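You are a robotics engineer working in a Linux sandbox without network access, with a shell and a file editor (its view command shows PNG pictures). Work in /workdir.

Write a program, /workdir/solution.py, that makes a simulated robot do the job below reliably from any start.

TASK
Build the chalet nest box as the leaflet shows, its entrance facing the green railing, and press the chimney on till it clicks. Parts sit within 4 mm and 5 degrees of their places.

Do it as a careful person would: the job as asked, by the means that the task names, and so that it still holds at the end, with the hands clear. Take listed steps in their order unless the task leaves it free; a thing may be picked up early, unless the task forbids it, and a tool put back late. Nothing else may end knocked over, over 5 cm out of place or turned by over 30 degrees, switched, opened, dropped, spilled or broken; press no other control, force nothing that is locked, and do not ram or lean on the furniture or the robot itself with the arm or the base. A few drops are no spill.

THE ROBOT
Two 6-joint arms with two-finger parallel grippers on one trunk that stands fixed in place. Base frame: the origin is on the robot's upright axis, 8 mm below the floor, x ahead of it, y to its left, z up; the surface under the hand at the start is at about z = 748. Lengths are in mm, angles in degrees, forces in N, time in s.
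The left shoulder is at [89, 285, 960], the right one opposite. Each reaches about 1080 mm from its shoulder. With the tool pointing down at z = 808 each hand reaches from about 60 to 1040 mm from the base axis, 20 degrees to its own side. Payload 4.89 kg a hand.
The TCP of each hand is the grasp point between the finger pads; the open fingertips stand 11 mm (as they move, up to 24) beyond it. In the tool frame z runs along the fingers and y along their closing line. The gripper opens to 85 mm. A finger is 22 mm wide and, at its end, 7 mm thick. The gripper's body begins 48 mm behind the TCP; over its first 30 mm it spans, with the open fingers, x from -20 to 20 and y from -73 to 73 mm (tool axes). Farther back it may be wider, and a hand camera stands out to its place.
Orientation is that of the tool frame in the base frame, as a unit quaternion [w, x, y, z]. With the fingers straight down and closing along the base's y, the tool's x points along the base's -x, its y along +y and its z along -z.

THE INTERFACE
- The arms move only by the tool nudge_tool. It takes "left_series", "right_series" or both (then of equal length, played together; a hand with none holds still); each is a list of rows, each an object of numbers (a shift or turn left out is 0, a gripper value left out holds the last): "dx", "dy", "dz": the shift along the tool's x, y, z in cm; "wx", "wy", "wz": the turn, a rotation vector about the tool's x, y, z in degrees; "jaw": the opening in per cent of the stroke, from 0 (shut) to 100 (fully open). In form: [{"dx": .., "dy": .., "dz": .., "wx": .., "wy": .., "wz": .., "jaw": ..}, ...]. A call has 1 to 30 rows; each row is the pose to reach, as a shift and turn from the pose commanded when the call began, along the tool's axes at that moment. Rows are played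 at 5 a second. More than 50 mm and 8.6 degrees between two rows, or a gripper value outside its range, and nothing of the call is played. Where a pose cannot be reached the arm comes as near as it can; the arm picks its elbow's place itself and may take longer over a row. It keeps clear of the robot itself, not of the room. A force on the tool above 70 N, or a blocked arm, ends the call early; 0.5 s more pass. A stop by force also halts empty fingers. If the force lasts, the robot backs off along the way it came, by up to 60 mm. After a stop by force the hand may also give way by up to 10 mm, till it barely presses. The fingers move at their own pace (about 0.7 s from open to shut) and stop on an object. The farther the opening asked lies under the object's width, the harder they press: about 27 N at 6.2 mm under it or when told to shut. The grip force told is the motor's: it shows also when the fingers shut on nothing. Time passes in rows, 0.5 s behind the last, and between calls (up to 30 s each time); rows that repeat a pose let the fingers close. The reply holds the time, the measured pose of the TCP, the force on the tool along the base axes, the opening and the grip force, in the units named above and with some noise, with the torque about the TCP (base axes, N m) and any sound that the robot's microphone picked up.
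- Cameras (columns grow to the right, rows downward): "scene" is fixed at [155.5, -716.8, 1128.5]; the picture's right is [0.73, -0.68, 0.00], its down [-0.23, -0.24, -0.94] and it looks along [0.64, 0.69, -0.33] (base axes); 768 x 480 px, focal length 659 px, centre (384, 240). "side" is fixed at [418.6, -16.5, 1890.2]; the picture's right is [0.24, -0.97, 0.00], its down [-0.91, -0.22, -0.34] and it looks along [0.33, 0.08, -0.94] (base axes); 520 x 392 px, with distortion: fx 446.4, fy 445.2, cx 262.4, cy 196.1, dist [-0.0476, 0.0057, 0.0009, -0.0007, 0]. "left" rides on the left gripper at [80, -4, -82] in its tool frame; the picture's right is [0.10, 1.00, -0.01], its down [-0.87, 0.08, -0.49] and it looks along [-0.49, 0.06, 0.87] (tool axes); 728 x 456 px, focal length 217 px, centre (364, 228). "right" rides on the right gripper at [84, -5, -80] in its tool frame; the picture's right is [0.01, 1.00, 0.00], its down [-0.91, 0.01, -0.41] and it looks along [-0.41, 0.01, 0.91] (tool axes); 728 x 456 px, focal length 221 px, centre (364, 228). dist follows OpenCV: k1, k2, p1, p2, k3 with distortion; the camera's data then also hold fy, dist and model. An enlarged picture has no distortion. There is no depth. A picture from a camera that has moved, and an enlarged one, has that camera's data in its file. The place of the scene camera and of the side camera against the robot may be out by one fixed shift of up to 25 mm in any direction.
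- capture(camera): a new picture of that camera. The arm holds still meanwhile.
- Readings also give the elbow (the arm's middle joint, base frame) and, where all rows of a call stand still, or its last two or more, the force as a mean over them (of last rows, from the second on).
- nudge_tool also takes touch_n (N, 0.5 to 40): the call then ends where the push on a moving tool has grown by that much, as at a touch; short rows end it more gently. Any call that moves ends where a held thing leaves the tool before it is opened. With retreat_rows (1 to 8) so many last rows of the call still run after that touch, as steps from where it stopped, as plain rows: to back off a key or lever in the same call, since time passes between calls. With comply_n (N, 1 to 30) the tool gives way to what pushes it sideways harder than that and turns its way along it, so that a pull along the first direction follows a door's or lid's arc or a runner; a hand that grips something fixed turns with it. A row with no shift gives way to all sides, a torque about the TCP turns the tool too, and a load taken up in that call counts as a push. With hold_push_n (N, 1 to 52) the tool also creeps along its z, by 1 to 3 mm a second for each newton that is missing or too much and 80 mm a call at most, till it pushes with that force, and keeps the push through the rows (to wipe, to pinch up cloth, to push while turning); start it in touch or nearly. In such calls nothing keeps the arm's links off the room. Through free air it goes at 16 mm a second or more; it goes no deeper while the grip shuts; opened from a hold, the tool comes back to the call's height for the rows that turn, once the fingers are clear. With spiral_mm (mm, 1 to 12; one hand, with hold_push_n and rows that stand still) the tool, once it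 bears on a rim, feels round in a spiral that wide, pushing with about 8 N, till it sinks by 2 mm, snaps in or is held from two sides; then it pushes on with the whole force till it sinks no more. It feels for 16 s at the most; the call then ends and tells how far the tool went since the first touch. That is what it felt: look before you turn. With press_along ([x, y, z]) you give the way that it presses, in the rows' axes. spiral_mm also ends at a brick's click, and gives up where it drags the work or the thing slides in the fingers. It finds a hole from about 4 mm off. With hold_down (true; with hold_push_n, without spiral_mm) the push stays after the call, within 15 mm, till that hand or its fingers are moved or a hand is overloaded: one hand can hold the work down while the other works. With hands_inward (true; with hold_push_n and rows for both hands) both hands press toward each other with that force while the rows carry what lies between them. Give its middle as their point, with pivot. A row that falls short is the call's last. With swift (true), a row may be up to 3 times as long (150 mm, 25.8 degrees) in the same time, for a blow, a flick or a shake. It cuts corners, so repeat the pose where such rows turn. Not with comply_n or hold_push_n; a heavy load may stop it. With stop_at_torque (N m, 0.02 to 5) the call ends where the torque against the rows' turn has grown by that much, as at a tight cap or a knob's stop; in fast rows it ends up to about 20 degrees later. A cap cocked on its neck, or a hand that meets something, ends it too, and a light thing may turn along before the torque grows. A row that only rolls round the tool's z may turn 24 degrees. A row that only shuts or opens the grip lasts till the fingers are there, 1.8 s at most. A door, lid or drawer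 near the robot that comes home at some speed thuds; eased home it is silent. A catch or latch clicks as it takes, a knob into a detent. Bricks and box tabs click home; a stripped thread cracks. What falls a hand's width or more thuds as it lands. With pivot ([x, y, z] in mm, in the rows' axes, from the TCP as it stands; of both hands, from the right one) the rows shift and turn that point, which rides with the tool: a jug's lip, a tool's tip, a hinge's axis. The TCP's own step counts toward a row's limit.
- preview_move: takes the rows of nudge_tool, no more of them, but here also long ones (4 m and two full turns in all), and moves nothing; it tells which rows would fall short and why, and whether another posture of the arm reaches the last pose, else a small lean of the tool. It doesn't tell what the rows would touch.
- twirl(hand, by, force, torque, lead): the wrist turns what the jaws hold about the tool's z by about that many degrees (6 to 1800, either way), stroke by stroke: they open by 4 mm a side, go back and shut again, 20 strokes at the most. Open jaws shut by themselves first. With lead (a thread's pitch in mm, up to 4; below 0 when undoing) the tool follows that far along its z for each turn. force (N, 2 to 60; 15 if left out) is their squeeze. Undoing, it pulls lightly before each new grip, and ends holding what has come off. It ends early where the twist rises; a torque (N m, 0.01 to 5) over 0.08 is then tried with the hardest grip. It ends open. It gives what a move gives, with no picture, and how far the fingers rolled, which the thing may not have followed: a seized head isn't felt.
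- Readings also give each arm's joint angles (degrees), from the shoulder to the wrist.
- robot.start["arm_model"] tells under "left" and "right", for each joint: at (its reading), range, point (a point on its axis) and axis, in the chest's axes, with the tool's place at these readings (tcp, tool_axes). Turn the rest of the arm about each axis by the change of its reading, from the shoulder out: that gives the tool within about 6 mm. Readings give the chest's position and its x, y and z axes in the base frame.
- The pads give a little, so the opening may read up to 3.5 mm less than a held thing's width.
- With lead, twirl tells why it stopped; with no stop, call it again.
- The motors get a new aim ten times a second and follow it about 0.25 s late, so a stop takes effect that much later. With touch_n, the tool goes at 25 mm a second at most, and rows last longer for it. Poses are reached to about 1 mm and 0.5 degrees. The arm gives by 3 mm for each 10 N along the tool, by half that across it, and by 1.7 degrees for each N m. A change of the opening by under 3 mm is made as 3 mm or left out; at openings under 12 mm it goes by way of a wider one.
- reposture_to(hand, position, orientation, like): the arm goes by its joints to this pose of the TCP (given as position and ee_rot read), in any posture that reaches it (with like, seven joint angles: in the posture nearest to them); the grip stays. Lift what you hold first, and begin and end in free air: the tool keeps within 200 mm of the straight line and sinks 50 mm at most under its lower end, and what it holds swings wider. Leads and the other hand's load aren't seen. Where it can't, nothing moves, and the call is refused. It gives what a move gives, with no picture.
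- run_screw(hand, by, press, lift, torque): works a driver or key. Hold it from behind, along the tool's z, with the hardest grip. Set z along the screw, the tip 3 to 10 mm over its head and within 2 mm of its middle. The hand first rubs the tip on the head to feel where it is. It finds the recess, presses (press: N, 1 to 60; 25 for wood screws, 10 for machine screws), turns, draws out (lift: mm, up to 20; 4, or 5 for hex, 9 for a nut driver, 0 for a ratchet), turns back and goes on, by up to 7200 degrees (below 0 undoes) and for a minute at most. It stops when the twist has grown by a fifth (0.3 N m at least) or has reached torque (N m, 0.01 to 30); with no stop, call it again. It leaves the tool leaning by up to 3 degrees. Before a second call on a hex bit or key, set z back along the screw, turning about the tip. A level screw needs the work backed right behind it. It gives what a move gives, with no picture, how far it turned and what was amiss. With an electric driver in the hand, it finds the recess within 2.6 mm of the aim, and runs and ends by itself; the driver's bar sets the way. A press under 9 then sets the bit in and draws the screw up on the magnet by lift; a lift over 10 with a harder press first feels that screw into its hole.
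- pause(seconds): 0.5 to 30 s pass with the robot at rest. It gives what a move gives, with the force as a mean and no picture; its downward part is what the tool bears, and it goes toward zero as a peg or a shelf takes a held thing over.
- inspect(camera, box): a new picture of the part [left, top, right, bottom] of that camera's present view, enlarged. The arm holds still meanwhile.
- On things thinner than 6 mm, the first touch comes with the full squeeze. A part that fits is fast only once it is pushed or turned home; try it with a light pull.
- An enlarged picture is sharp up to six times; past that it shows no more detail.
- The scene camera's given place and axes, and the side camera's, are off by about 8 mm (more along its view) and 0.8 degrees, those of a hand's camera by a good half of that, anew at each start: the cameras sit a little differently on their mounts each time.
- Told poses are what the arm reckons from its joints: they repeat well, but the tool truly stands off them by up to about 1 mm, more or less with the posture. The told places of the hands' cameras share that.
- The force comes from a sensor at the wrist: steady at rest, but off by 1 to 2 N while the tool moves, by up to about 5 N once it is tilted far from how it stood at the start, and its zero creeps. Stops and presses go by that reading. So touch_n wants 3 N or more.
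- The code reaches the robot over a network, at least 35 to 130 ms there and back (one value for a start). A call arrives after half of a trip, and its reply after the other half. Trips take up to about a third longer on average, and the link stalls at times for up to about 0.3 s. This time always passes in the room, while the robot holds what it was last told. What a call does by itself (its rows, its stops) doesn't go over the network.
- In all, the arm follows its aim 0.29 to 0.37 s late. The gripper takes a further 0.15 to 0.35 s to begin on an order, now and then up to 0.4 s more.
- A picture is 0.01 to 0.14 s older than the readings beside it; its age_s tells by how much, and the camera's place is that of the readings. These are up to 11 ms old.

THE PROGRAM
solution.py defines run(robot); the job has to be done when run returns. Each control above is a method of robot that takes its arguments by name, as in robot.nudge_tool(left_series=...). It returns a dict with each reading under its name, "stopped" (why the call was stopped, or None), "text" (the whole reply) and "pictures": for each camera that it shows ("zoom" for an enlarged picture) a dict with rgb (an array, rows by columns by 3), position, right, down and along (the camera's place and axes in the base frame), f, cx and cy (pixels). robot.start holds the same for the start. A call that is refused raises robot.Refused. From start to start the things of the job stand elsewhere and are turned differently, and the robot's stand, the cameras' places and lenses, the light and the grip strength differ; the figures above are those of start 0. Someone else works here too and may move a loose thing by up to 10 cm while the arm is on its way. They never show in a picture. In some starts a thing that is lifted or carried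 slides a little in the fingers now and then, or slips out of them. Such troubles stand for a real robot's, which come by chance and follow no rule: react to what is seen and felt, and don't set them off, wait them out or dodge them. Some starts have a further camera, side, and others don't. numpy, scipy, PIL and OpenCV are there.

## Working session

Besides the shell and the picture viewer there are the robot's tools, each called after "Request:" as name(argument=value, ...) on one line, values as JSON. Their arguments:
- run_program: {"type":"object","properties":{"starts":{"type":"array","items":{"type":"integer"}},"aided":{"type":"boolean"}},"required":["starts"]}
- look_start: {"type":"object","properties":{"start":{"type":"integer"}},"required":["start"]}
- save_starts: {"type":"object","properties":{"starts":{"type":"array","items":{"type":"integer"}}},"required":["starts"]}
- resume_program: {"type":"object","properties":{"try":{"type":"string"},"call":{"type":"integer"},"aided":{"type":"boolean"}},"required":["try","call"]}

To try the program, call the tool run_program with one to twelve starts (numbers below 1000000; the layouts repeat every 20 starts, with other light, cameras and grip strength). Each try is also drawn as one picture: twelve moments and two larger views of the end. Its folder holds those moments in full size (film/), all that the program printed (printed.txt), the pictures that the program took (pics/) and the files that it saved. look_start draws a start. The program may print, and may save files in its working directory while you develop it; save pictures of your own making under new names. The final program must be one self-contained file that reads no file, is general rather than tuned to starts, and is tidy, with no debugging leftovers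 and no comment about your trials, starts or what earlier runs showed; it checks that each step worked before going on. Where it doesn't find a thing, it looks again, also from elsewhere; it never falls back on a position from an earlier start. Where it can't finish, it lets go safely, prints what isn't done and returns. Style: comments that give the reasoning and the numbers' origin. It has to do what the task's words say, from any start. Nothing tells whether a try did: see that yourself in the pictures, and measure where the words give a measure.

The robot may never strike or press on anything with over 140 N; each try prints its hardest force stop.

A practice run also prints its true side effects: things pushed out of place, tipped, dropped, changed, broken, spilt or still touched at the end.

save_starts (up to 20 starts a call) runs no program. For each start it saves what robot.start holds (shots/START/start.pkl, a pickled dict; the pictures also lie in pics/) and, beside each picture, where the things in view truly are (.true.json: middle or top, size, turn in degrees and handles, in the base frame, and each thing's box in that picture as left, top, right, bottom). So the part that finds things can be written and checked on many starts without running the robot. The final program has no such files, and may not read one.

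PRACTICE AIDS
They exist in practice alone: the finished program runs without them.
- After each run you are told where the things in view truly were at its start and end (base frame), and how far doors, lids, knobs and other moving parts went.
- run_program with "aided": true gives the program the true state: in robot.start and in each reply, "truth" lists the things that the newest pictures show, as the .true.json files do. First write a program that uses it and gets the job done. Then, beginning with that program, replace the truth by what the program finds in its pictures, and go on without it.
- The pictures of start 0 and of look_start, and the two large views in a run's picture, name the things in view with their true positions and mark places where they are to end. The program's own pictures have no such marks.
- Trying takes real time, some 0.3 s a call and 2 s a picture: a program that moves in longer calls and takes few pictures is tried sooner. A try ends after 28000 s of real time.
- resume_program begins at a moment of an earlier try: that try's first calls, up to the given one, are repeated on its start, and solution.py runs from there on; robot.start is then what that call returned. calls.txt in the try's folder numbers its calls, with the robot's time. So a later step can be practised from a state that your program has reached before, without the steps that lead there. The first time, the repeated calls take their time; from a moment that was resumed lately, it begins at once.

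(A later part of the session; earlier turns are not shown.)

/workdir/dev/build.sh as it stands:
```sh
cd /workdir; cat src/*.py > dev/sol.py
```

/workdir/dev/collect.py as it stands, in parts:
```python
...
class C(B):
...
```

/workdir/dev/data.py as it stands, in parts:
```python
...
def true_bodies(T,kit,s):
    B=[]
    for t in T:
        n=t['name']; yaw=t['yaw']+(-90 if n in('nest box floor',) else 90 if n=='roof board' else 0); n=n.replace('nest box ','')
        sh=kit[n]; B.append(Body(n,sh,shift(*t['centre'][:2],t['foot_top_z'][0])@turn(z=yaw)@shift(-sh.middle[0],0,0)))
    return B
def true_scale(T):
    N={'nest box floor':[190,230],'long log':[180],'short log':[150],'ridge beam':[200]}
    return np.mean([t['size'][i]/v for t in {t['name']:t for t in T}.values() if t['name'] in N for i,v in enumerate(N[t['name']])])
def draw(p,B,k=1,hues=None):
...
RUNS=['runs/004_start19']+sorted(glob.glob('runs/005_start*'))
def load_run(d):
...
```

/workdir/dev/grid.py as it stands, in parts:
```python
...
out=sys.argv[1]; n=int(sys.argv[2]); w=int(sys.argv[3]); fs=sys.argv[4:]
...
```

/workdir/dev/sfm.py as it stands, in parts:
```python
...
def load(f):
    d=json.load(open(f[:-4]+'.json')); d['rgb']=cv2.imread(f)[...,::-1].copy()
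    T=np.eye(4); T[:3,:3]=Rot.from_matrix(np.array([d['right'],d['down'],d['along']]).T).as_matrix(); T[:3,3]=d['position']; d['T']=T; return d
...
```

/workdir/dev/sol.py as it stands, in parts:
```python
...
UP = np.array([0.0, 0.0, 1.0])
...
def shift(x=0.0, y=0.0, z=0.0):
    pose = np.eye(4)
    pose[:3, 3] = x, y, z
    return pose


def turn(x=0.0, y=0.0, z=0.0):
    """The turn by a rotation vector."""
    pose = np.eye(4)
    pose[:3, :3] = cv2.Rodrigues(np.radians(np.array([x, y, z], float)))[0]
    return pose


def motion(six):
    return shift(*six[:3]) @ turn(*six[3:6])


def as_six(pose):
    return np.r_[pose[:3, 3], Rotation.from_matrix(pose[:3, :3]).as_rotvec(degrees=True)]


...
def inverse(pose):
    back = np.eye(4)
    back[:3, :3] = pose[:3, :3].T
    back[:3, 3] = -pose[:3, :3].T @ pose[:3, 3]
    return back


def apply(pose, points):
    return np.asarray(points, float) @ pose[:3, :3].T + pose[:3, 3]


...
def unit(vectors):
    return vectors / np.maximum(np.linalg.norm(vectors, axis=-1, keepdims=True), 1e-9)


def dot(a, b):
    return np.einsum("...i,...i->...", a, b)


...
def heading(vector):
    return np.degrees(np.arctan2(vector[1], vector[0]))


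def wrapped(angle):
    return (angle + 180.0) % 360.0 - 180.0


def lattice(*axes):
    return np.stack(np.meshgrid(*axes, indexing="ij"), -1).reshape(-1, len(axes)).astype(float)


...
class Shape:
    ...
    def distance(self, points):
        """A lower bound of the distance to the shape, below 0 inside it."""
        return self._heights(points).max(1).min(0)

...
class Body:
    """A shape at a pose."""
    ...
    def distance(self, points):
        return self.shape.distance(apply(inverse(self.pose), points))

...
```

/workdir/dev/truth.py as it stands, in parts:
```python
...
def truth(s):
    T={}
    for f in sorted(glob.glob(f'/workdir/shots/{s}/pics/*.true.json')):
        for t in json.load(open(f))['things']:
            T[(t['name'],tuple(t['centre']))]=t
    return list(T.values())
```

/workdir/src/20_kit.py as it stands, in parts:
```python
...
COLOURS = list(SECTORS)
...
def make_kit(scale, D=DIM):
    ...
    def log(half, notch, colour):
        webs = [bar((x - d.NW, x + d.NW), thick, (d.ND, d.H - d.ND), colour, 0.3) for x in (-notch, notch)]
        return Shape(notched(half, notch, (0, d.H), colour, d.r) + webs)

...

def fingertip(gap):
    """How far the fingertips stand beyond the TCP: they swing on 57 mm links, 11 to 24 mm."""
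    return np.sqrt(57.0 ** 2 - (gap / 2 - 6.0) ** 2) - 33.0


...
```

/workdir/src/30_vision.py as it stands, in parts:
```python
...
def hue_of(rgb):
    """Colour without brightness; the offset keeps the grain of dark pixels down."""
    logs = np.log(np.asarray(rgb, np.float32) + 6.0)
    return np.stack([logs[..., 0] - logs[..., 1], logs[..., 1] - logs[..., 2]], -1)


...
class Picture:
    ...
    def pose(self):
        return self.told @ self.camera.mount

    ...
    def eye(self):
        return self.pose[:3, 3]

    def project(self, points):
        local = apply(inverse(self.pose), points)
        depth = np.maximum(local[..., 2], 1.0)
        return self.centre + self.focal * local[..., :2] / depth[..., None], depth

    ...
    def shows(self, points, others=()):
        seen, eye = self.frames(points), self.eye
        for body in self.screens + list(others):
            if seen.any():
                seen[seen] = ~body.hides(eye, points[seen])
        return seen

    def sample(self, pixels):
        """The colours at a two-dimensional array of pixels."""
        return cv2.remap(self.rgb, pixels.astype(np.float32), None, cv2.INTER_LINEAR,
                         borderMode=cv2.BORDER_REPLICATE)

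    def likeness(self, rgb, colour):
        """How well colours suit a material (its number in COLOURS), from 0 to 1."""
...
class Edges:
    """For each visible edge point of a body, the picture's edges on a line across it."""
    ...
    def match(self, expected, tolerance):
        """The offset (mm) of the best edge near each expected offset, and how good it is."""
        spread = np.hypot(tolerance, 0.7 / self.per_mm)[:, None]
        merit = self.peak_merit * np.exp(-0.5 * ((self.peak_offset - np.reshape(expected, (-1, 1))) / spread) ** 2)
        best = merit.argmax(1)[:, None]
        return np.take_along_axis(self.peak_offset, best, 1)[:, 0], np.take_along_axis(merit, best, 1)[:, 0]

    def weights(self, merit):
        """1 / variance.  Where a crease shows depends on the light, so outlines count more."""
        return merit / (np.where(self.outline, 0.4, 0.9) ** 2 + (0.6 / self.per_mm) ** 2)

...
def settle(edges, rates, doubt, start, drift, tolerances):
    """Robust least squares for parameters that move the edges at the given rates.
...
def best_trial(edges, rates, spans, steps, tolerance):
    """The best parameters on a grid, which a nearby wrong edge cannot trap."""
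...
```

View /workdir/v/a.jpg

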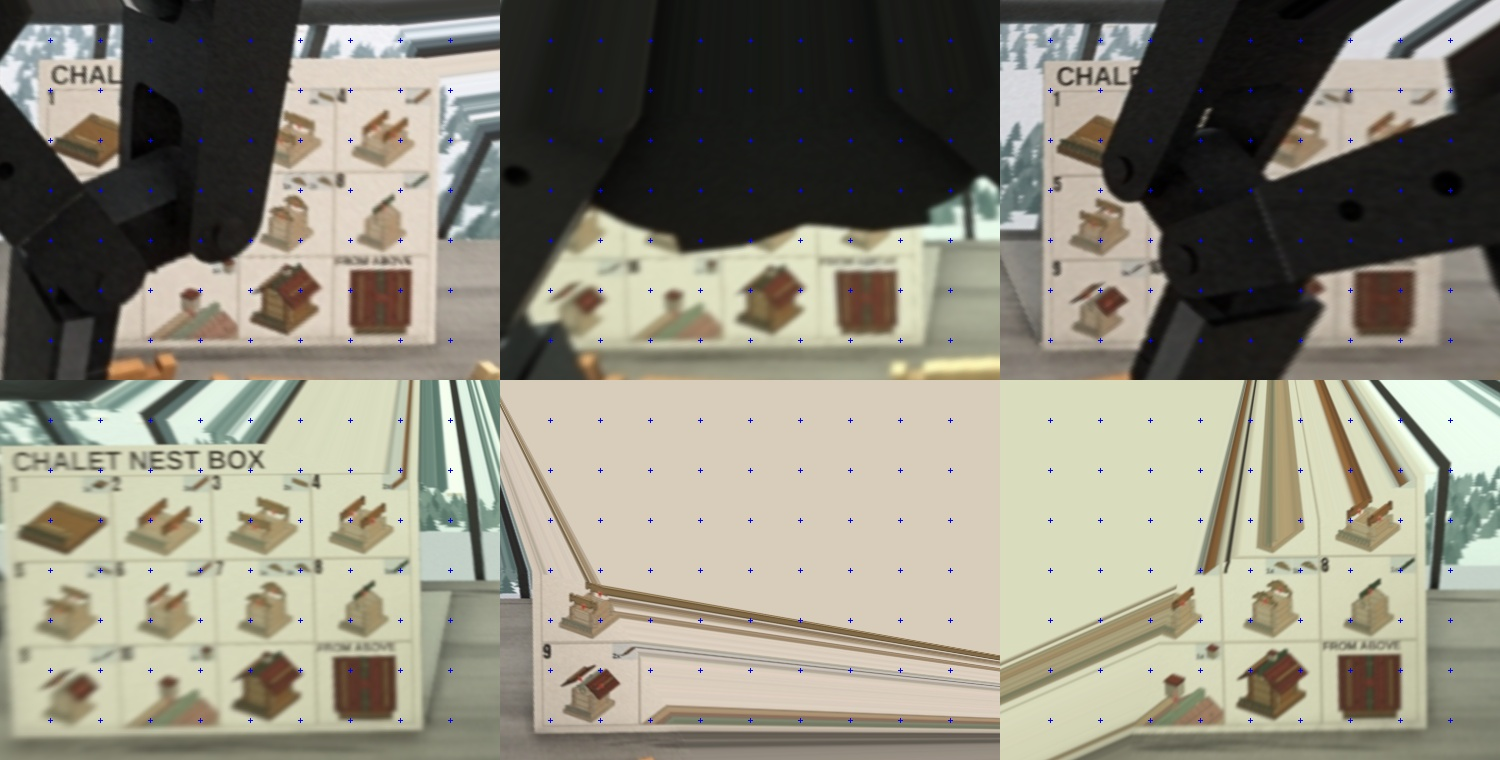

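```bash
cd /workdir
cat >> src/30_vision.py <<'E'
# Standard deviations (mm, degrees) along and about x, y, z before a fit.
ON_TABLE = np.array([10, 10, 0.05, 0.01, 0.01, 10])
FREE = np.array([10, 10, 10, 10, 10, 10.0])


def edges_in(pictures, body, others, reach):
    found = [Edges(picture, body, others, reach) for picture in pictures]
    return [edges for edges in found if edges.count >= 6]


def fit(body, pictures, others, doubt, search=None, frame=None):
    """The body, moved so that its edges lie on those in the pictures.

    `search` is how far each of the six motions is tried on a grid first.  They are taken in
    `frame`, which is otherwise level, at the body's middle and headed along it.
    """
    if frame is None:
        frame = shift(*body.middle) @ turn(z=heading(body.pose[:3, 0]))
    drift = np.zeros(6)
    rounds = [(2.5, (1.2, 0.9, 0.7, 0.5)), (1.5, (0.5, 0.4, 0.4))]
    if search is not None:
        search = np.array(search, float)
        tried = np.flatnonzero(search)
        lever = np.repeat([1, np.radians(0.7 * body.shape.radius)], 3)[tried]
        # The grid is as fine as about 4000 trials allow.
        step = max(1.0, (np.prod(2 * search[tried] * lever) / 4000) ** (1 / len(tried)))
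        rounds.insert(0, (np.linalg.norm(search[tried] * lever), (step, step, 0.7 * step)))
    for reach, tolerances in rounds:
        edges = edges_in(pictures, body, others, reach)
        if not edges:
            break
        rates, start = [found.rates(frame) for found in edges], np.zeros(6)
        if search is not None:
            start[tried] = best_trial(edges, [rate[:, tried] for rate in rates], search[tried],
                                      step / lever, 0.6 * step)
            search = None
        change = settle(edges, rates, doubt, start, drift, tolerances)
        drift += change
        body = body.at(frame @ motion(change) @ inverse(frame) @ body.pose)
        frame = frame @ motion(change)
    return body


def colour_support(body, pictures, others):
    """The share of the body's visible surface that has its colour, and how many points tell."""
    shape, votes = body.shape, [np.zeros(0)]
    normals = shape.skin_normal @ body.pose[:3, :3].T
    points = apply(body.pose, shape.skin) + normals
    for picture in pictures:
        seen = dot(normals, unit(picture.eye - points)) > 0.25
        seen[seen] = picture.shows(points[seen], [body] + list(others))
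        if seen.any():
            rgb = picture.sample(picture.project((points - normals)[seen])[0][None])[0]
            votes.append(picture.likeness(rgb, shape.skin_colour[seen]))
    votes = np.concatenate(votes)
    return votes.sum() / max(len(votes), 1), len(votes)


def support(body, pictures, others):
    """How well the pictures bear the body out, by its outline and its colour: 0 to 1."""
    edges = edges_in(pictures, body, others, 1.5)
    merits = np.concatenate([np.zeros(3)] + [found.match(0, 0.5)[1][found.outline] for found in edges])
    return merits.mean() * colour_support(body, pictures, others)[0]


def best_pictures(pictures, body, count):
    """Those that show the most of the body, and largest."""
    points = apply(body.pose, body.shape.skin[::3])

    def worth(picture):
        return picture.shows(points).mean() ** 2 * picture.focal ** 0.5 / np.linalg.norm(picture.eye - body.middle)

    return sorted(pictures, key=worth)[-count:]


E
cat > src/40_search.py <<'E'
# ======================================================================================
# Finding things whose place is not known
# ======================================================================================

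# The searched stretch of the base frame covers all that the arms can reach ahead of them.
MAP_CORNER, MAP_CELLS, CELL = np.array([100.0, -950.0]), (650, 1000), 2.0
LAYER = 10.0


def from_above(picture, image, height):
    """An image of the picture's size, laid on the map as if all of it lay at that height."""
    lens = np.array([[picture.focal, 0, picture.centre[0]], [0, picture.focal, picture.centre[1]], [0, 0, 1]])
    cells = np.array([[0, CELL, MAP_CORNER[0]], [CELL, 0, MAP_CORNER[1]], [0, 0, height], [0, 0, 1]])
    return cv2.warpPerspective(image, lens @ inverse(picture.pose)[:3] @ cells, MAP_CELLS[::-1],
                               flags=cv2.INTER_LINEAR | cv2.WARP_INVERSE_MAP)


def open_view(picture, level, others=()):
    """1 at the pixels that look down on the table, at 25 degrees or more, past the fingers."""
    columns, rows = picture.size // 8
    pixels = lattice(np.arange(rows), np.arange(columns))[:, ::-1] * 8 + 3.5
    rays = unit(np.c_[(pixels - picture.centre) / picture.focal, np.ones(len(pixels))]) @ picture.pose[:3, :3].T
    free = rays[:, 2] < -np.sin(np.radians(25))
    free[free] = picture.shows(picture.eye + rays[free] * (level - picture.eye[2]) / rays[free, 2:], others)
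    return cv2.resize(free.reshape(rows, columns).astype(np.float32), tuple(picture.size.tolist())) ** 4


class Occupancy:
    """Where wood, red and green may be, in layers over the table.

    A cell is empty if a picture shows bare table through it.  A part of another colour in
    front of it tells nothing.
    """

    FAMILY = np.array([0, 0, 1, 2, -1])    # by COLOURS: both woods are one, grey cannot be told

    def __init__(self, pictures, level, others=(), layers=6):
        self.level = level
        sums = np.zeros((layers, *MAP_CELLS, 4), np.float32)
        for picture in pictures:
            pale, brown, red, green = np.moveaxis(picture.likeness(picture.rgb[:, :, None], np.arange(4)), 2, 0)
            wood = np.maximum(pale, brown)
            image = np.dstack([wood, red, green, 1 - np.max([wood, red, green], 0)])
            image = (image * open_view(picture, level, others)[..., None]).astype(np.float32)
            for layer in range(layers):
                sums[layer] += from_above(picture, image, level + (layer + 0.5) * LAYER)
        for layer in sums:
            against = 3 * layer[..., 3:] + 0.1 * layer.sum(2, keepdims=True) + 0.05
            layer /= layer + against
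        self.cells = sums[..., :3]

    def at(self, spots, offsets, family):
        """The cells at map spots (n x 2) plus offsets (m x 3, mm; z from the table): n x m."""
        layers = len(self.cells)
        layer = np.clip(offsets[:, 2] // LAYER, 0, layers - 1).astype(int)
        cell = np.clip(spots[:, None] + np.rint(offsets[:, :2] / CELL).astype(int), 0, np.array(MAP_CELLS) - 1)
        return self.cells[layer, cell[..., 0], cell[..., 1], family]

    def candidates(self, shape, rest, count, allowed=None, slack=4.0):
        """Poses at which the shape, resting so, is filled and has air round it; best first."""
        family = self.FAMILY[shape.skin_colour]
        points, normals = apply(rest, shape.skin), shape.skin_normal @ rest[:3, :3].T
        inner, outer = points - 0.7 * slack * normals, points + slack * normals
        inside = np.flatnonzero(family >= 0)
        around = (family >= 0) & (shape.distance(apply(inverse(rest), outer)) > 0.7 * slack)
        # Each side and each colour counts alike, however small: the ends tell long from short.
        sides = [np.flatnonzero(around & (normals[:, axis] * way > 0.55)) for axis in (0, 1) for way in (-1, 1)]
        sides = [side[::len(side) // 8 + 1] for side in sides if len(side)]
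        fills = [inside[family[inside] == one] for one in np.unique(family[inside])]
        fills = [fill[::len(fill) // 30 + 1] for fill in fills if len(fill) > 5]
        main = max(fills, key=len)
        core = main[np.argsort(np.linalg.norm(inner[main, :2], axis=1))[[0, -1, -2, -3]]]
        stride = int(slack // 3)
        spots = lattice(*[np.arange(0, n, stride) for n in MAP_CELLS]).astype(int)
        spots = spots[self.at(spots, inner[core[:1]] * UP, family[core[:1]])[:, 0] > 0.3]
        if allowed is not None:
            spots = spots[allowed(MAP_CORNER + spots * CELL)]
        found = [np.zeros((0, 4))]
        for yaw in range(0, 360, 3):
            filled, empty = apply(turn(z=yaw), inner), apply(turn(z=yaw), outer)
            likely = spots[self.at(spots, filled[core], family[core]).mean(1) > 0.4]
            score = (np.mean([self.at(likely, filled[fill], family[fill]).mean(1) for fill in fills], 0)
                     - np.mean([self.at(likely, empty[side], family[side]).mean(1) for side in sides], 0))
            found.append(np.c_[score, MAP_CORNER + likely * CELL, np.full(len(likely), yaw)][score > 0.22])
        found, poses = np.vstack(found), []
        while len(found) and len(poses) < count:
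            _, x, y, yaw = found[found[:, 0].argmax()]
            frame = shift(x, y, self.level) @ turn(z=yaw)
            poses.append(frame @ rest)
            apart = np.abs((found[:, 1:3] - [x, y]) @ frame[:2, :2])
            found = found[(apart > [25, 12]).any(1) | (np.abs(wrapped(2 * (found[:, 3] - yaw))) > 40)]
        return poses


def resting(shape, lean=np.eye(4), height=0.0):
    """The shape's pose when it is turned so, with its middle over the origin and its foot at z = height."""
    middle, foot = apply(lean, shape.middle), apply(lean, shape.corners)[:, 2].min()
    return shift(-middle[0], -middle[1], height - foot) @ lean


def overlap(first, second):
    """Whether two bodies claim the same room."""
    if np.linalg.norm(first.middle - second.middle) > first.shape.radius + second.shape.radius:
        return False
    return any((a.distance(apply(b.pose, b.shape.skin - 3 * b.shape.skin_normal)) < 0).mean() > 0.08
               for a, b in ((first, second), (second, first)))


def table_hue(pictures):
    """The commonest hue among the pixels that are neither dark nor strongly coloured."""
    rgb = np.vstack([picture.rgb[:picture.size[1] * 2 // 3:4, ::4].reshape(-1, 3) for picture in pictures])
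    hues = hue_of(rgb[(rgb[:, 1] > 60) & (rgb.max(1) < 245)])
    grey = np.array([0.03, 0.07], np.float32)    # the table is a slightly warm grey
    for radius in (0.2, 0.12, 0.08, 0.05, 0.05):
        grey = np.median(hues[np.linalg.norm(hues - grey, axis=1) < radius], 0)
    return grey


def calibrate(pictures, floor, scale):
    """Fit the cameras' mounts, the kit's size and the floor's pose to close views of the floor.

    The views differ in heading and lean, which tells a camera's error from the floor's place.
    At first the errors are larger than the gaps between edges, so each view is matched alone.
    Returns the floor and the scale; the mounts are set in the cameras.
    """
    cameras = list({id(picture.camera): picture.camera for picture in pictures}.values())
    doubt = np.r_[20, 20, 20, 0.01, 0.01, 10, 0.1, np.tile([6, 6, 8, 0.6, 0.6, 0.6], len(cameras))]
    drift = np.zeros(len(doubt))
    for reach in (22, 8, 3, 2):
        edges, rates = [], []
        matrix, pull = np.diag(doubt ** -2.0), -drift / doubt ** 2
        for picture in pictures:
            found = Edges(picture, floor, [], reach)
            if found.count < 30:
                continue
            rate = np.zeros((found.count, len(doubt)))
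            rate[:, :6] = found.rates(floor.pose)
            rate[:, 6] = dot(found.points - floor.pose[:3, 3], found.outward)
            first = 7 + 6 * cameras.index(picture.camera)
            rate[:, first:first + 6] = -found.rates(picture.pose)
            edges.append(found)
            rates.append(rate)
            own, spans = rate[:, [0, 1, 5, 6]], reach * np.array([0.9, 0.9, 0.2, 0.005])
            alone = best_trial([found], [own], spans, spans / [8.1, 8.1, 2.1, 3.1], reach / 14)
            alone = settle([found], [own], spans, alone, 0 * alone, reach / np.array([10, 14, 20]))
            offset, merit = found.match(own @ alone, max(reach / 20, 0.5))
            weighted = rate.T * found.weights(merit)
            matrix, pull = matrix + weighted @ rate, pull + weighted @ offset
        change = settle(edges, rates, doubt, np.linalg.solve(matrix, pull), drift, (1, 0.7, 0.5, 0.4))
        drift += change
        scale *= 1 + change[6]
        floor = Body("floor", floor_shape(scale), floor.pose @ motion(change[:6]))
        for number, camera in enumerate(cameras):
            camera.mount = camera.mount @ motion(change[7 + 6 * number:])
    return floor, scale


# The furniture, measured in the pictures: half the table top's depth and width; a wall stands
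# 18 mm beyond its left end, and the balcony's rail, 300 mm higher, 45 mm beyond its far edge.
TABLE_HALF = np.array([394.0, 639.0])
WALL_Y, RAIL_X, RAIL_Z = 657.0, 439.0, 305.0


def find_table(pictures, level):
    """The pose of the table top's middle, x away from the robot: the best-edged rectangle."""
    slopes, seen = np.zeros((2, *MAP_CELLS, 3), np.float32), np.zeros(MAP_CELLS, np.float32)
    for picture in pictures:
        logs = cv2.GaussianBlur(from_above(picture, np.log(picture.rgb + 20), level), (0, 0), 2)
        valid = cv2.erode(from_above(picture, open_view(picture, level), level), np.ones((13, 13)))
        seen += valid
        # Slopes of what is not at this height lie elsewhere in each picture, and average out.
        slopes += np.array(np.gradient(logs, axis=(0, 1))) * valid[..., None]
    slopes /= seen[..., None] + 1
    middle = np.array(MAP_CELLS) / 2
    half_x, half_y = (TABLE_HALF / CELL).astype(int)
    best = (-1, None)
    for yaw in np.arange(-30, 30.1, 0.75):
        axes = turn(z=yaw)[:2, :2]
        warp = cv2.getRotationMatrix2D(tuple(middle[::-1]), -yaw, 1)
        along_x, along_y = (cv2.warpAffine(np.minimum(np.abs(np.tensordot(axis.astype(np.float32), slopes, 1)).sum(2), 0.08),
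                                           warp, MAP_CELLS[::-1]) for axis in axes.T)
        long_sides = np.pad(cv2.blur(along_x, (2 * half_y, 1), borderType=cv2.BORDER_CONSTANT), ((half_x, half_x), (0, 0)))
        ends = np.pad(cv2.blur(along_y, (1, 2 * half_x), borderType=cv2.BORDER_CONSTANT), ((0, 0), (half_y, half_y)))
        score = (np.sqrt(np.abs([long_sides[:-2 * half_x], long_sides[2 * half_x:],
                                 ends[:, :-2 * half_y], ends[:, 2 * half_y:]]))).sum(0)
        if score.max() > best[0]:
            cell = middle + axes @ (np.unravel_index(score.argmax(), score.shape) - middle)
            best = (score.max(), shift(*(MAP_CORNER + cell * CELL), level) @ turn(z=yaw))
    return best[1]


E
python3 - <<'E'
s=open('src/20_kit.py').read()
s=s.replace('def fingertip(gap):','def floor_shape(scale):\n    return make_kit(scale)["floor"]\n\n\ndef fingertip(gap):')
open('src/20_kit.py','w').write(s)
E
sh dev/build.sh
cat > dev/t_det.py <<'E'
from data import *
import time,pickle
ref=pickle.load(open('dev/cal0.pkl','rb')); out={}
for d in RUNS[int(sys.argv[1])::int(sys.argv[2])]:
    n,cams,P=load_run(d); T=truth(n%20); s=true_scale(T); TB=true_bodies(T,make_kit(s),s); t0=time.time()
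    for h,c in cams.items():
        for z in(False,True): c.grey[z]=table_hue([p for p in P if p.hand==h and p.enlarged==z][:(5 if z else 2)])
    ge=max(np.abs(c.grey[z]-ref[d]['grey'][h][z]).max() for h,c in cams.items() for z in(0,1))
    fs=floor_shape(1.0); C=Occupancy(P[:4],742).candidates(fs,resting(fs),3,slack=12)
    e0=[as_six(inverse(TB[0].pose)@c)[[0,1,5]].round().tolist() for c in C]; t1=time.time()
    fl,sc=calibrate(P[14:],Body('floor',fs,C[0]),1.0); t2=time.time()
    print(n,'grey err %.2f'%ge,e0,'->',as_six(inverse(TB[0].pose)@fl.pose).round(1)[[0,1,2,5]],round(sc/s,4),'sup %.2f'%support(fl,P[14:],[]),[as_six(inverse(ref[d]['mount'][h])@c.mount).round(1)[:3].tolist() for h,c in cams.items()],'%.1f %.1f'%(t1-t0,t2-t1),flush=True)
E
python3 dev/t_det.py 0 2 & python3 dev/t_det.py 1 2; wait
```

```text
0 grey err 0.01 [[-2.0, -4.0, 2.0], [-165.0, 217.0, 122.0], [-141.0, 219.0, 119.0]] -> [-0.4 -0.2  0.   0. ] 0.996 sup 0.62 [[-0.1, 0.2, 1.2], [-0.3, 0.6, 1.4]] 1.4 3.2
19 grey err 0.01 [[-0.0, 0.0, -1.0], [0.0, 24.0, -1.0], [-1.0, -16.0, -1.0]] -> [ 0.6 -0.3  1.5  0.3] 0.957 sup 0.58 [[-0.3, -3.6, 12.6], [2.1, -1.6, 12.7]] 1.1 3.6
2 grey err 0.01 [[3.0, 3.0, -2.0], [-14.0, -266.0, -104.0], [20.0, -265.0, -113.0]] -> [ 0.3 -0.8 -0.2  0. ] 0.9951 sup 0.64 [[-0.2, -1.2, 2.0], [-0.0, -0.9, 1.8]] 1.2 3.0
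1 grey err 0.01 [[2.0, 3.0, -0.0], [1.0, -12.0, -3.0], [-0.0, -37.0, -0.0]] -> [-0.2  0.8  0.5 -0.4] 0.9929 sup 0.62 [[-0.6, 0.1, 2.1], [0.4, -0.6, 2.4]] 1.6 3.0
29 grey err 0.03 [[-7.0, 6.0, -4.0], [-14.0, -7.0, -7.0], [-26.0, -291.0, 143.0]] -> [-1.6 -0.6 -0.1  0.8] 1.0086 sup 0.64 [[-1.0, 0.1, -2.4], [-2.3, 2.6, -1.4]] 1.2 2.8
28 grey err 0.02 [[-2.0, -11.0, 0.0], [-367.0, -361.0, 114.0], [-3.0, 7.0, 0.0]] -> [ 0.   1.  -0.2 -0.5] 1.0031 sup 0.68 [[0.1, 0.1, -1.2], [0.6, -0.7, -0.5]] 1.5 3.0
30 grey err 0.02 [[4.0, -7.0, 1.0], [-13.0, 11.0, -8.0], [4.0, -25.0, 7.0]] -> [-0.2 -0.6  1.   0.7] 0.9773 sup 0.63 [[-0.9, -3.7, 6.4], [-1.3, -2.5, 6.1]] 1.4 2.7
3 grey err 0.01 [[-3.0, 6.0, -4.0], [24.0, -242.0, 158.0], [-7.0, -10.0, -1.0]] -> [ 0.1 -0.7 -0.1  0.2] 1.0056 sup 0.64 [[-0.4, 0.4, -1.8], [0.0, -0.0, -1.3]] 1.7 2.7
4 grey err 0.01 [[7.0, -1.0, 1.0], [-4.0, 15.0, -5.0], [-215.0, -644.0, -170.0]] -> [-1.7 -0.7 -0.7 -0.1] 1.0239 sup 0.57 [[-0.3, 2.7, -6.5], [-0.4, 5.3, -4.8]] 1.1 3.0
31 grey err 0.04 [[-154.0, -117.0, 179.0], [-160.0, -99.0, -178.0], [-400.0, -106.0, -1.0]] -> [-147.2 -112.3   -3.6  172.8] 0.86 sup 0.07 [[-10.0, 22.6, 4.9], [-22.1, 13.7, -1.4]] 1.4 2.0
6 grey err 0.00 [[-252.0, -307.0, -172.0], [-252.0, -293.0, 179.0], [121.0, 729.0, -19.0]] -> [-262.  -285.2  -10.3 -169.6] 0.9017 sup 0.09 [[-15.9, 2.1, 4.3], [-40.7, 9.9, 4.5]] 1.2 0.9
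5 grey err 0.01 [[9.0, 22.0, -2.0], [6.0, -4.0, 1.0], [227.0, 715.0, -11.0]] -> [ 2.6  4.1  5.6 -3.3] 0.8752 sup 0.46 [[-6.2, -15.2, 34.9], [2.8, -7.5, 37.0]] 2.1 1.6
7 grey err 0.02 [[-1.0, -11.0, 2.0], [-507.0, -167.0, -109.0], [-3.0, 5.0, 2.0]] -> [ 0.1 -0.1 -0.1 -0.3] 1.0058 sup 0.62 [[0.5, 0.2, -1.8], [1.1, 0.1, -1.9]] 1.0 1.7
```

```bash
cd /workdir && ls . dev src runs && cat src/10_geometry.py
```

```text
.:
dev
pics
runs
shots
solution.py
src
start0
v

dev:
build.sh
c0.npy
cal0.pkl
cal0.py
collect.py
data.py
dims.py
grid.py
huep.py
lay.py
mask.py
mini.py
mini2.py
mont.py
mos.py
o2.py
ortho.py
reach.py
room.py
sfm.py
sol.py
t_det.py
truth.py

runs:
002_start0
003_start0
004_start19
005_start0
005_start1
005_start2
005_start28
005_start29
005_start3
005_start30
005_start31
005_start4
005_start5
005_start6
005_start7

src:
10_geometry.py
20_kit.py
30_vision.py
40_search.py
import cv2
import numpy as np
from scipy.spatial.transform import Rotation

# ======================================================================================
# Poses: 4 x 4 matrices, lengths in mm, angles in degrees
# ======================================================================================

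UP = np.array([0.0, 0.0, 1.0])
HANDS = ("left", "right")
SIDE = {"left": 1, "right": -1}
OTHER = {"left": "right", "right": "left"}


def shift(x=0.0, y=0.0, z=0.0):
    pose = np.eye(4)
    pose[:3, 3] = x, y, z
    return pose


def turn(x=0.0, y=0.0, z=0.0):
    """The turn by a rotation vector."""
    pose = np.eye(4)
    pose[:3, :3] = cv2.Rodrigues(np.radians(np.array([x, y, z], float)))[0]
    return pose


def motion(six):
    return shift(*six[:3]) @ turn(*six[3:6])


def as_six(pose):
    return np.r_[pose[:3, 3], Rotation.from_matrix(pose[:3, :3]).as_rotvec(degrees=True)]


def pose_of(position, rotation):
    pose = shift(*position)
    pose[:3, :3] = rotation.as_matrix()
    return pose


def inverse(pose):
    back = np.eye(4)
    back[:3, :3] = pose[:3, :3].T
    back[:3, 3] = -pose[:3, :3].T @ pose[:3, 3]
    return back


def apply(pose, points):
    return np.asarray(points, float) @ pose[:3, :3].T + pose[:3, 3]


def turned_about(point, rotation_vector, pose):
    """The pose, turned about a point; both the point and the turn are in the base frame."""
    return shift(*point) @ turn(*rotation_vector) @ shift(*-np.asarray(point)) @ pose


def unit(vectors):
    return vectors / np.maximum(np.linalg.norm(vectors, axis=-1, keepdims=True), 1e-9)


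def dot(a, b):
    return np.einsum("...i,...i->...", a, b)


def swing(a, b):
    """The rotation vector that takes direction a to direction b by the shortest way."""
    axis = np.cross(a, b)
    return unit(axis) * np.degrees(np.arctan2(np.linalg.norm(axis), np.dot(a, b)))


def heading(vector):
    return np.degrees(np.arctan2(vector[1], vector[0]))


def wrapped(angle):
    return (angle + 180.0) % 360.0 - 180.0


def lattice(*axes):
    return np.stack(np.meshgrid(*axes, indexing="ij"), -1).reshape(-1, len(axes)).astype(float)


# ======================================================================================
# Shapes: unions of convex prisms, with the edges and faces that a camera can see
# ======================================================================================


class Prism:
    """A convex outline in (x, z), drawn out along y, with edges rounded by `rounding`."""

    def __init__(self, outline, span, colour=None, rounding=0.0, pose=np.eye(4)):
        outline = np.array(outline, float)
        count = len(outline)
        self.colour, self.rounding = colour, rounding
        near, far = (apply(pose, np.insert(outline, 1, y, axis=1)) for y in span)
        self.corners = np.vstack([near, far])
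        self.faces = [np.array([near[i], near[(i + 1) % count], far[(i + 1) % count], far[i]])
                      for i in range(count)] + [near, far]
        planes = []
        for face in self.faces:
            normal = unit(np.cross(face[1] - face[0], face[2] - face[1]))
            normal *= np.sign(normal @ (face[0] - self.corners.mean(0)))
            planes.append(np.r_[normal, -normal @ face[0]])
        self.planes = np.array(planes)
        normals = self.planes[:, :3]
        self.edges = []
        for i in range(count):
            j = (i + 1) % count
            self.edges += [(near[i], near[j], normals[i], normals[-2]),
                           (far[i], far[j], normals[i], normals[-1]),
                           (near[j], far[j], normals[i], normals[j])]


def block(xs, ys, zs, colour=None, rounding=0.0, pose=np.eye(4)):
    outline = [(xs[0], zs[0]), (xs[1], zs[0]), (xs[1], zs[1]), (xs[0], zs[1])]
    return Prism(outline, ys, colour, rounding, pose)


class Shape:
    """Prisms and flat circles (pose with z out of the face, radius, colour round about)."""

    def __init__(self, prisms, circles=(), visible=True):
        self.prisms = prisms
        most = max(len(prism.planes) for prism in prisms)
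        self.planes = np.array([np.resize(prism.planes, (most, 4)) for prism in prisms], np.float32)
        self.corners = np.vstack([prism.corners for prism in prisms])
        self.low, self.high = self.corners.min(0), self.corners.max(0)
        self.middle = (self.low + self.high) / 2
        self.radius = np.linalg.norm(self.high - self.middle)
        if visible:
            self._sample_edges(circles)
            self._sample_faces()

    def _heights(self, points):
        """How far each point lies outside each plane: prisms x faces x points."""
        return self.planes[..., :3] @ np.asarray(points, np.float32).T + self.planes[..., 3:]

    def distance(self, points):
        """A lower bound of the distance to the shape, below 0 inside it."""
        return self._heights(points).max(1).min(0)

    def blocks(self, eye, points, margin):
        """Whether the shape, grown by the margin, lies between the eye and each point."""
        rays = points - eye
        with np.errstate(divide="ignore", invalid="ignore"):
            a, b = (self.low - margin - eye) / rays, (self.high + margin - eye) / rays
            hit = np.maximum(np.minimum(a, b).max(1), 0) < np.minimum(np.maximum(a, b).min(1), 1)
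            if hit.any():
                start, end = self._heights(eye[None]) - margin, self._heights(points[hit]) - margin
                cut = start / (start - end)
                enter = np.where(start >= end, cut, 0).max(1, initial=0)
                leave = np.where(start < end, cut, 1).min(1, initial=1)
                hit[hit] = (enter < leave).any(0)
        return hit

    def _sample_edges(self, circles):
        """Points along the edges, each with its tangent and the normals of its two faces."""
        rows = []
        for prism in self.prisms:
            alike = Shape([p for p in self.prisms if p.colour == prism.colour], visible=False)
            for start, end, first, second in prism.edges:
                length = np.linalg.norm(end - start)
                if length < 5:
                    continue
                # Short edges are sampled more densely: they alone fix a part along its length.
                count = int(round(1.3 * np.sqrt(length - 3)))
                tangent = (end - start) / length
                points = start + np.outer(1.5 + (np.arange(count) + 0.5) / count * (length - 3), tangent)
                probes = [points + 0.3 * way for way in (first - second, second - first, first + second)]
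                free = np.array([self.distance(probe) > 0 for probe in probes])
                seam = np.any([alike.distance(probe) <= 0 for probe in probes], 0)
                for point, open_ in zip(points[~seam], free.T[~seam]):
                    if open_.all():
                        faces, rounding = (first, second, first + second), prism.rounding
                    elif open_[0] != open_[1]:    # where it stands on something of another colour
                        faces, rounding = ((first, first, second) if open_[0] else (second, second, first)), 0
                    else:
                        continue
                    rows.append((point, tangent, *faces, rounding, COLOURS.index(prism.colour)))
        for pose, radius, colour in circles:
            for angle in np.arange(0, 360, 24):
                spoke = pose @ turn(z=angle)
                rows.append((apply(spoke, [radius, 0, 0]), spoke[:3, 1], spoke[:3, 2], spoke[:3, 2],
                             -spoke[:3, 0], 0, COLOURS.index(colour)))
        (self.edge, self.tangent, self.first, self.second, self.outward, self.rounding,
         self.edge_colour) = map(np.array, zip(*rows))

    def _sample_faces(self):
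        """Points on the open faces, clear of their edges, with normal and colour."""
        rows = []
        for prism in self.prisms:
            for face, plane in zip(prism.faces, prism.planes):
                along = unit(face[1] - face[0])
                axes = np.array([along, np.cross(plane[:3], along)])
                flat = (face - face[0]) @ axes.T
                size = np.ptp(flat, axis=0)
                counts = np.maximum(np.sqrt(size) * 0.8 - 0.8, 1).astype(int)
                grid = lattice(*[(np.arange(n) + 0.5) / n for n in counts]) * size + flat.min(0)
                points = face[0] + grid @ axes
                rim = np.sort(points @ prism.planes[:, :3].T + prism.planes[:, 3], 1)[:, -2]
                for point in points[(rim < -1.9) & (self.distance(points + plane[:3]) > 0.5)]:
                    rows.append((point, plane[:3], COLOURS.index(prism.colour)))
        self.skin, self.skin_normal, self.skin_colour = map(np.array, zip(*rows))

    def contour(self, eye):
        """The edges that face the eye: sample numbers, points, outward ways, which are outlines.

        A rounded edge shows where the line of sight grazes it, or, with both of its faces in
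        view, half way round.
        """
        sight = unit(eye - self.edge)
        facing = np.array([dot(self.first, sight), dot(self.second, sight)])
        outward = unit(np.cross(self.tangent, sight))
        outward *= np.where(dot(outward, self.outward) < 0, -1, 1)[:, None]
        both = self.first + self.second
        cosine = dot(self.first, self.second)
        outline = (facing.min(0) < 0.04) | (cosine > 0.999)
        rim = np.where(outline[:, None], outward, unit(both))
        points = self.edge + self.rounding[:, None] * (rim - both / (1 + cosine)[:, None])
        seen = np.flatnonzero((facing.max(0) > 0.08) & (np.abs(dot(self.tangent, sight)) < 0.95))
        seen = seen[~self.blocks(eye, self.edge[seen] + 0.4 * unit(both[seen]), 0.0)]
        return seen, points[seen], outward[seen], outline[seen]


class Body:
    """A shape at a pose."""

    def __init__(self, kind, shape, pose, margin=0.8):
        self.kind, self.shape, self.pose = kind, shape, pose
        self.margin = margin    # edges that it all but hides are not used either

    def at(self, pose):
        return Body(self.kind, self.shape, pose, self.margin)

    @property
    def middle(self):
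        return apply(self.pose, self.shape.middle)

    @property
    def corners(self):
        return apply(self.pose, self.shape.corners)

    def distance(self, points):
        return self.shape.distance(apply(inverse(self.pose), points))

    def hides(self, eye, points):
        back = inverse(self.pose)
        return self.shape.blocks(apply(back, eye), apply(back, points), self.margin)
```

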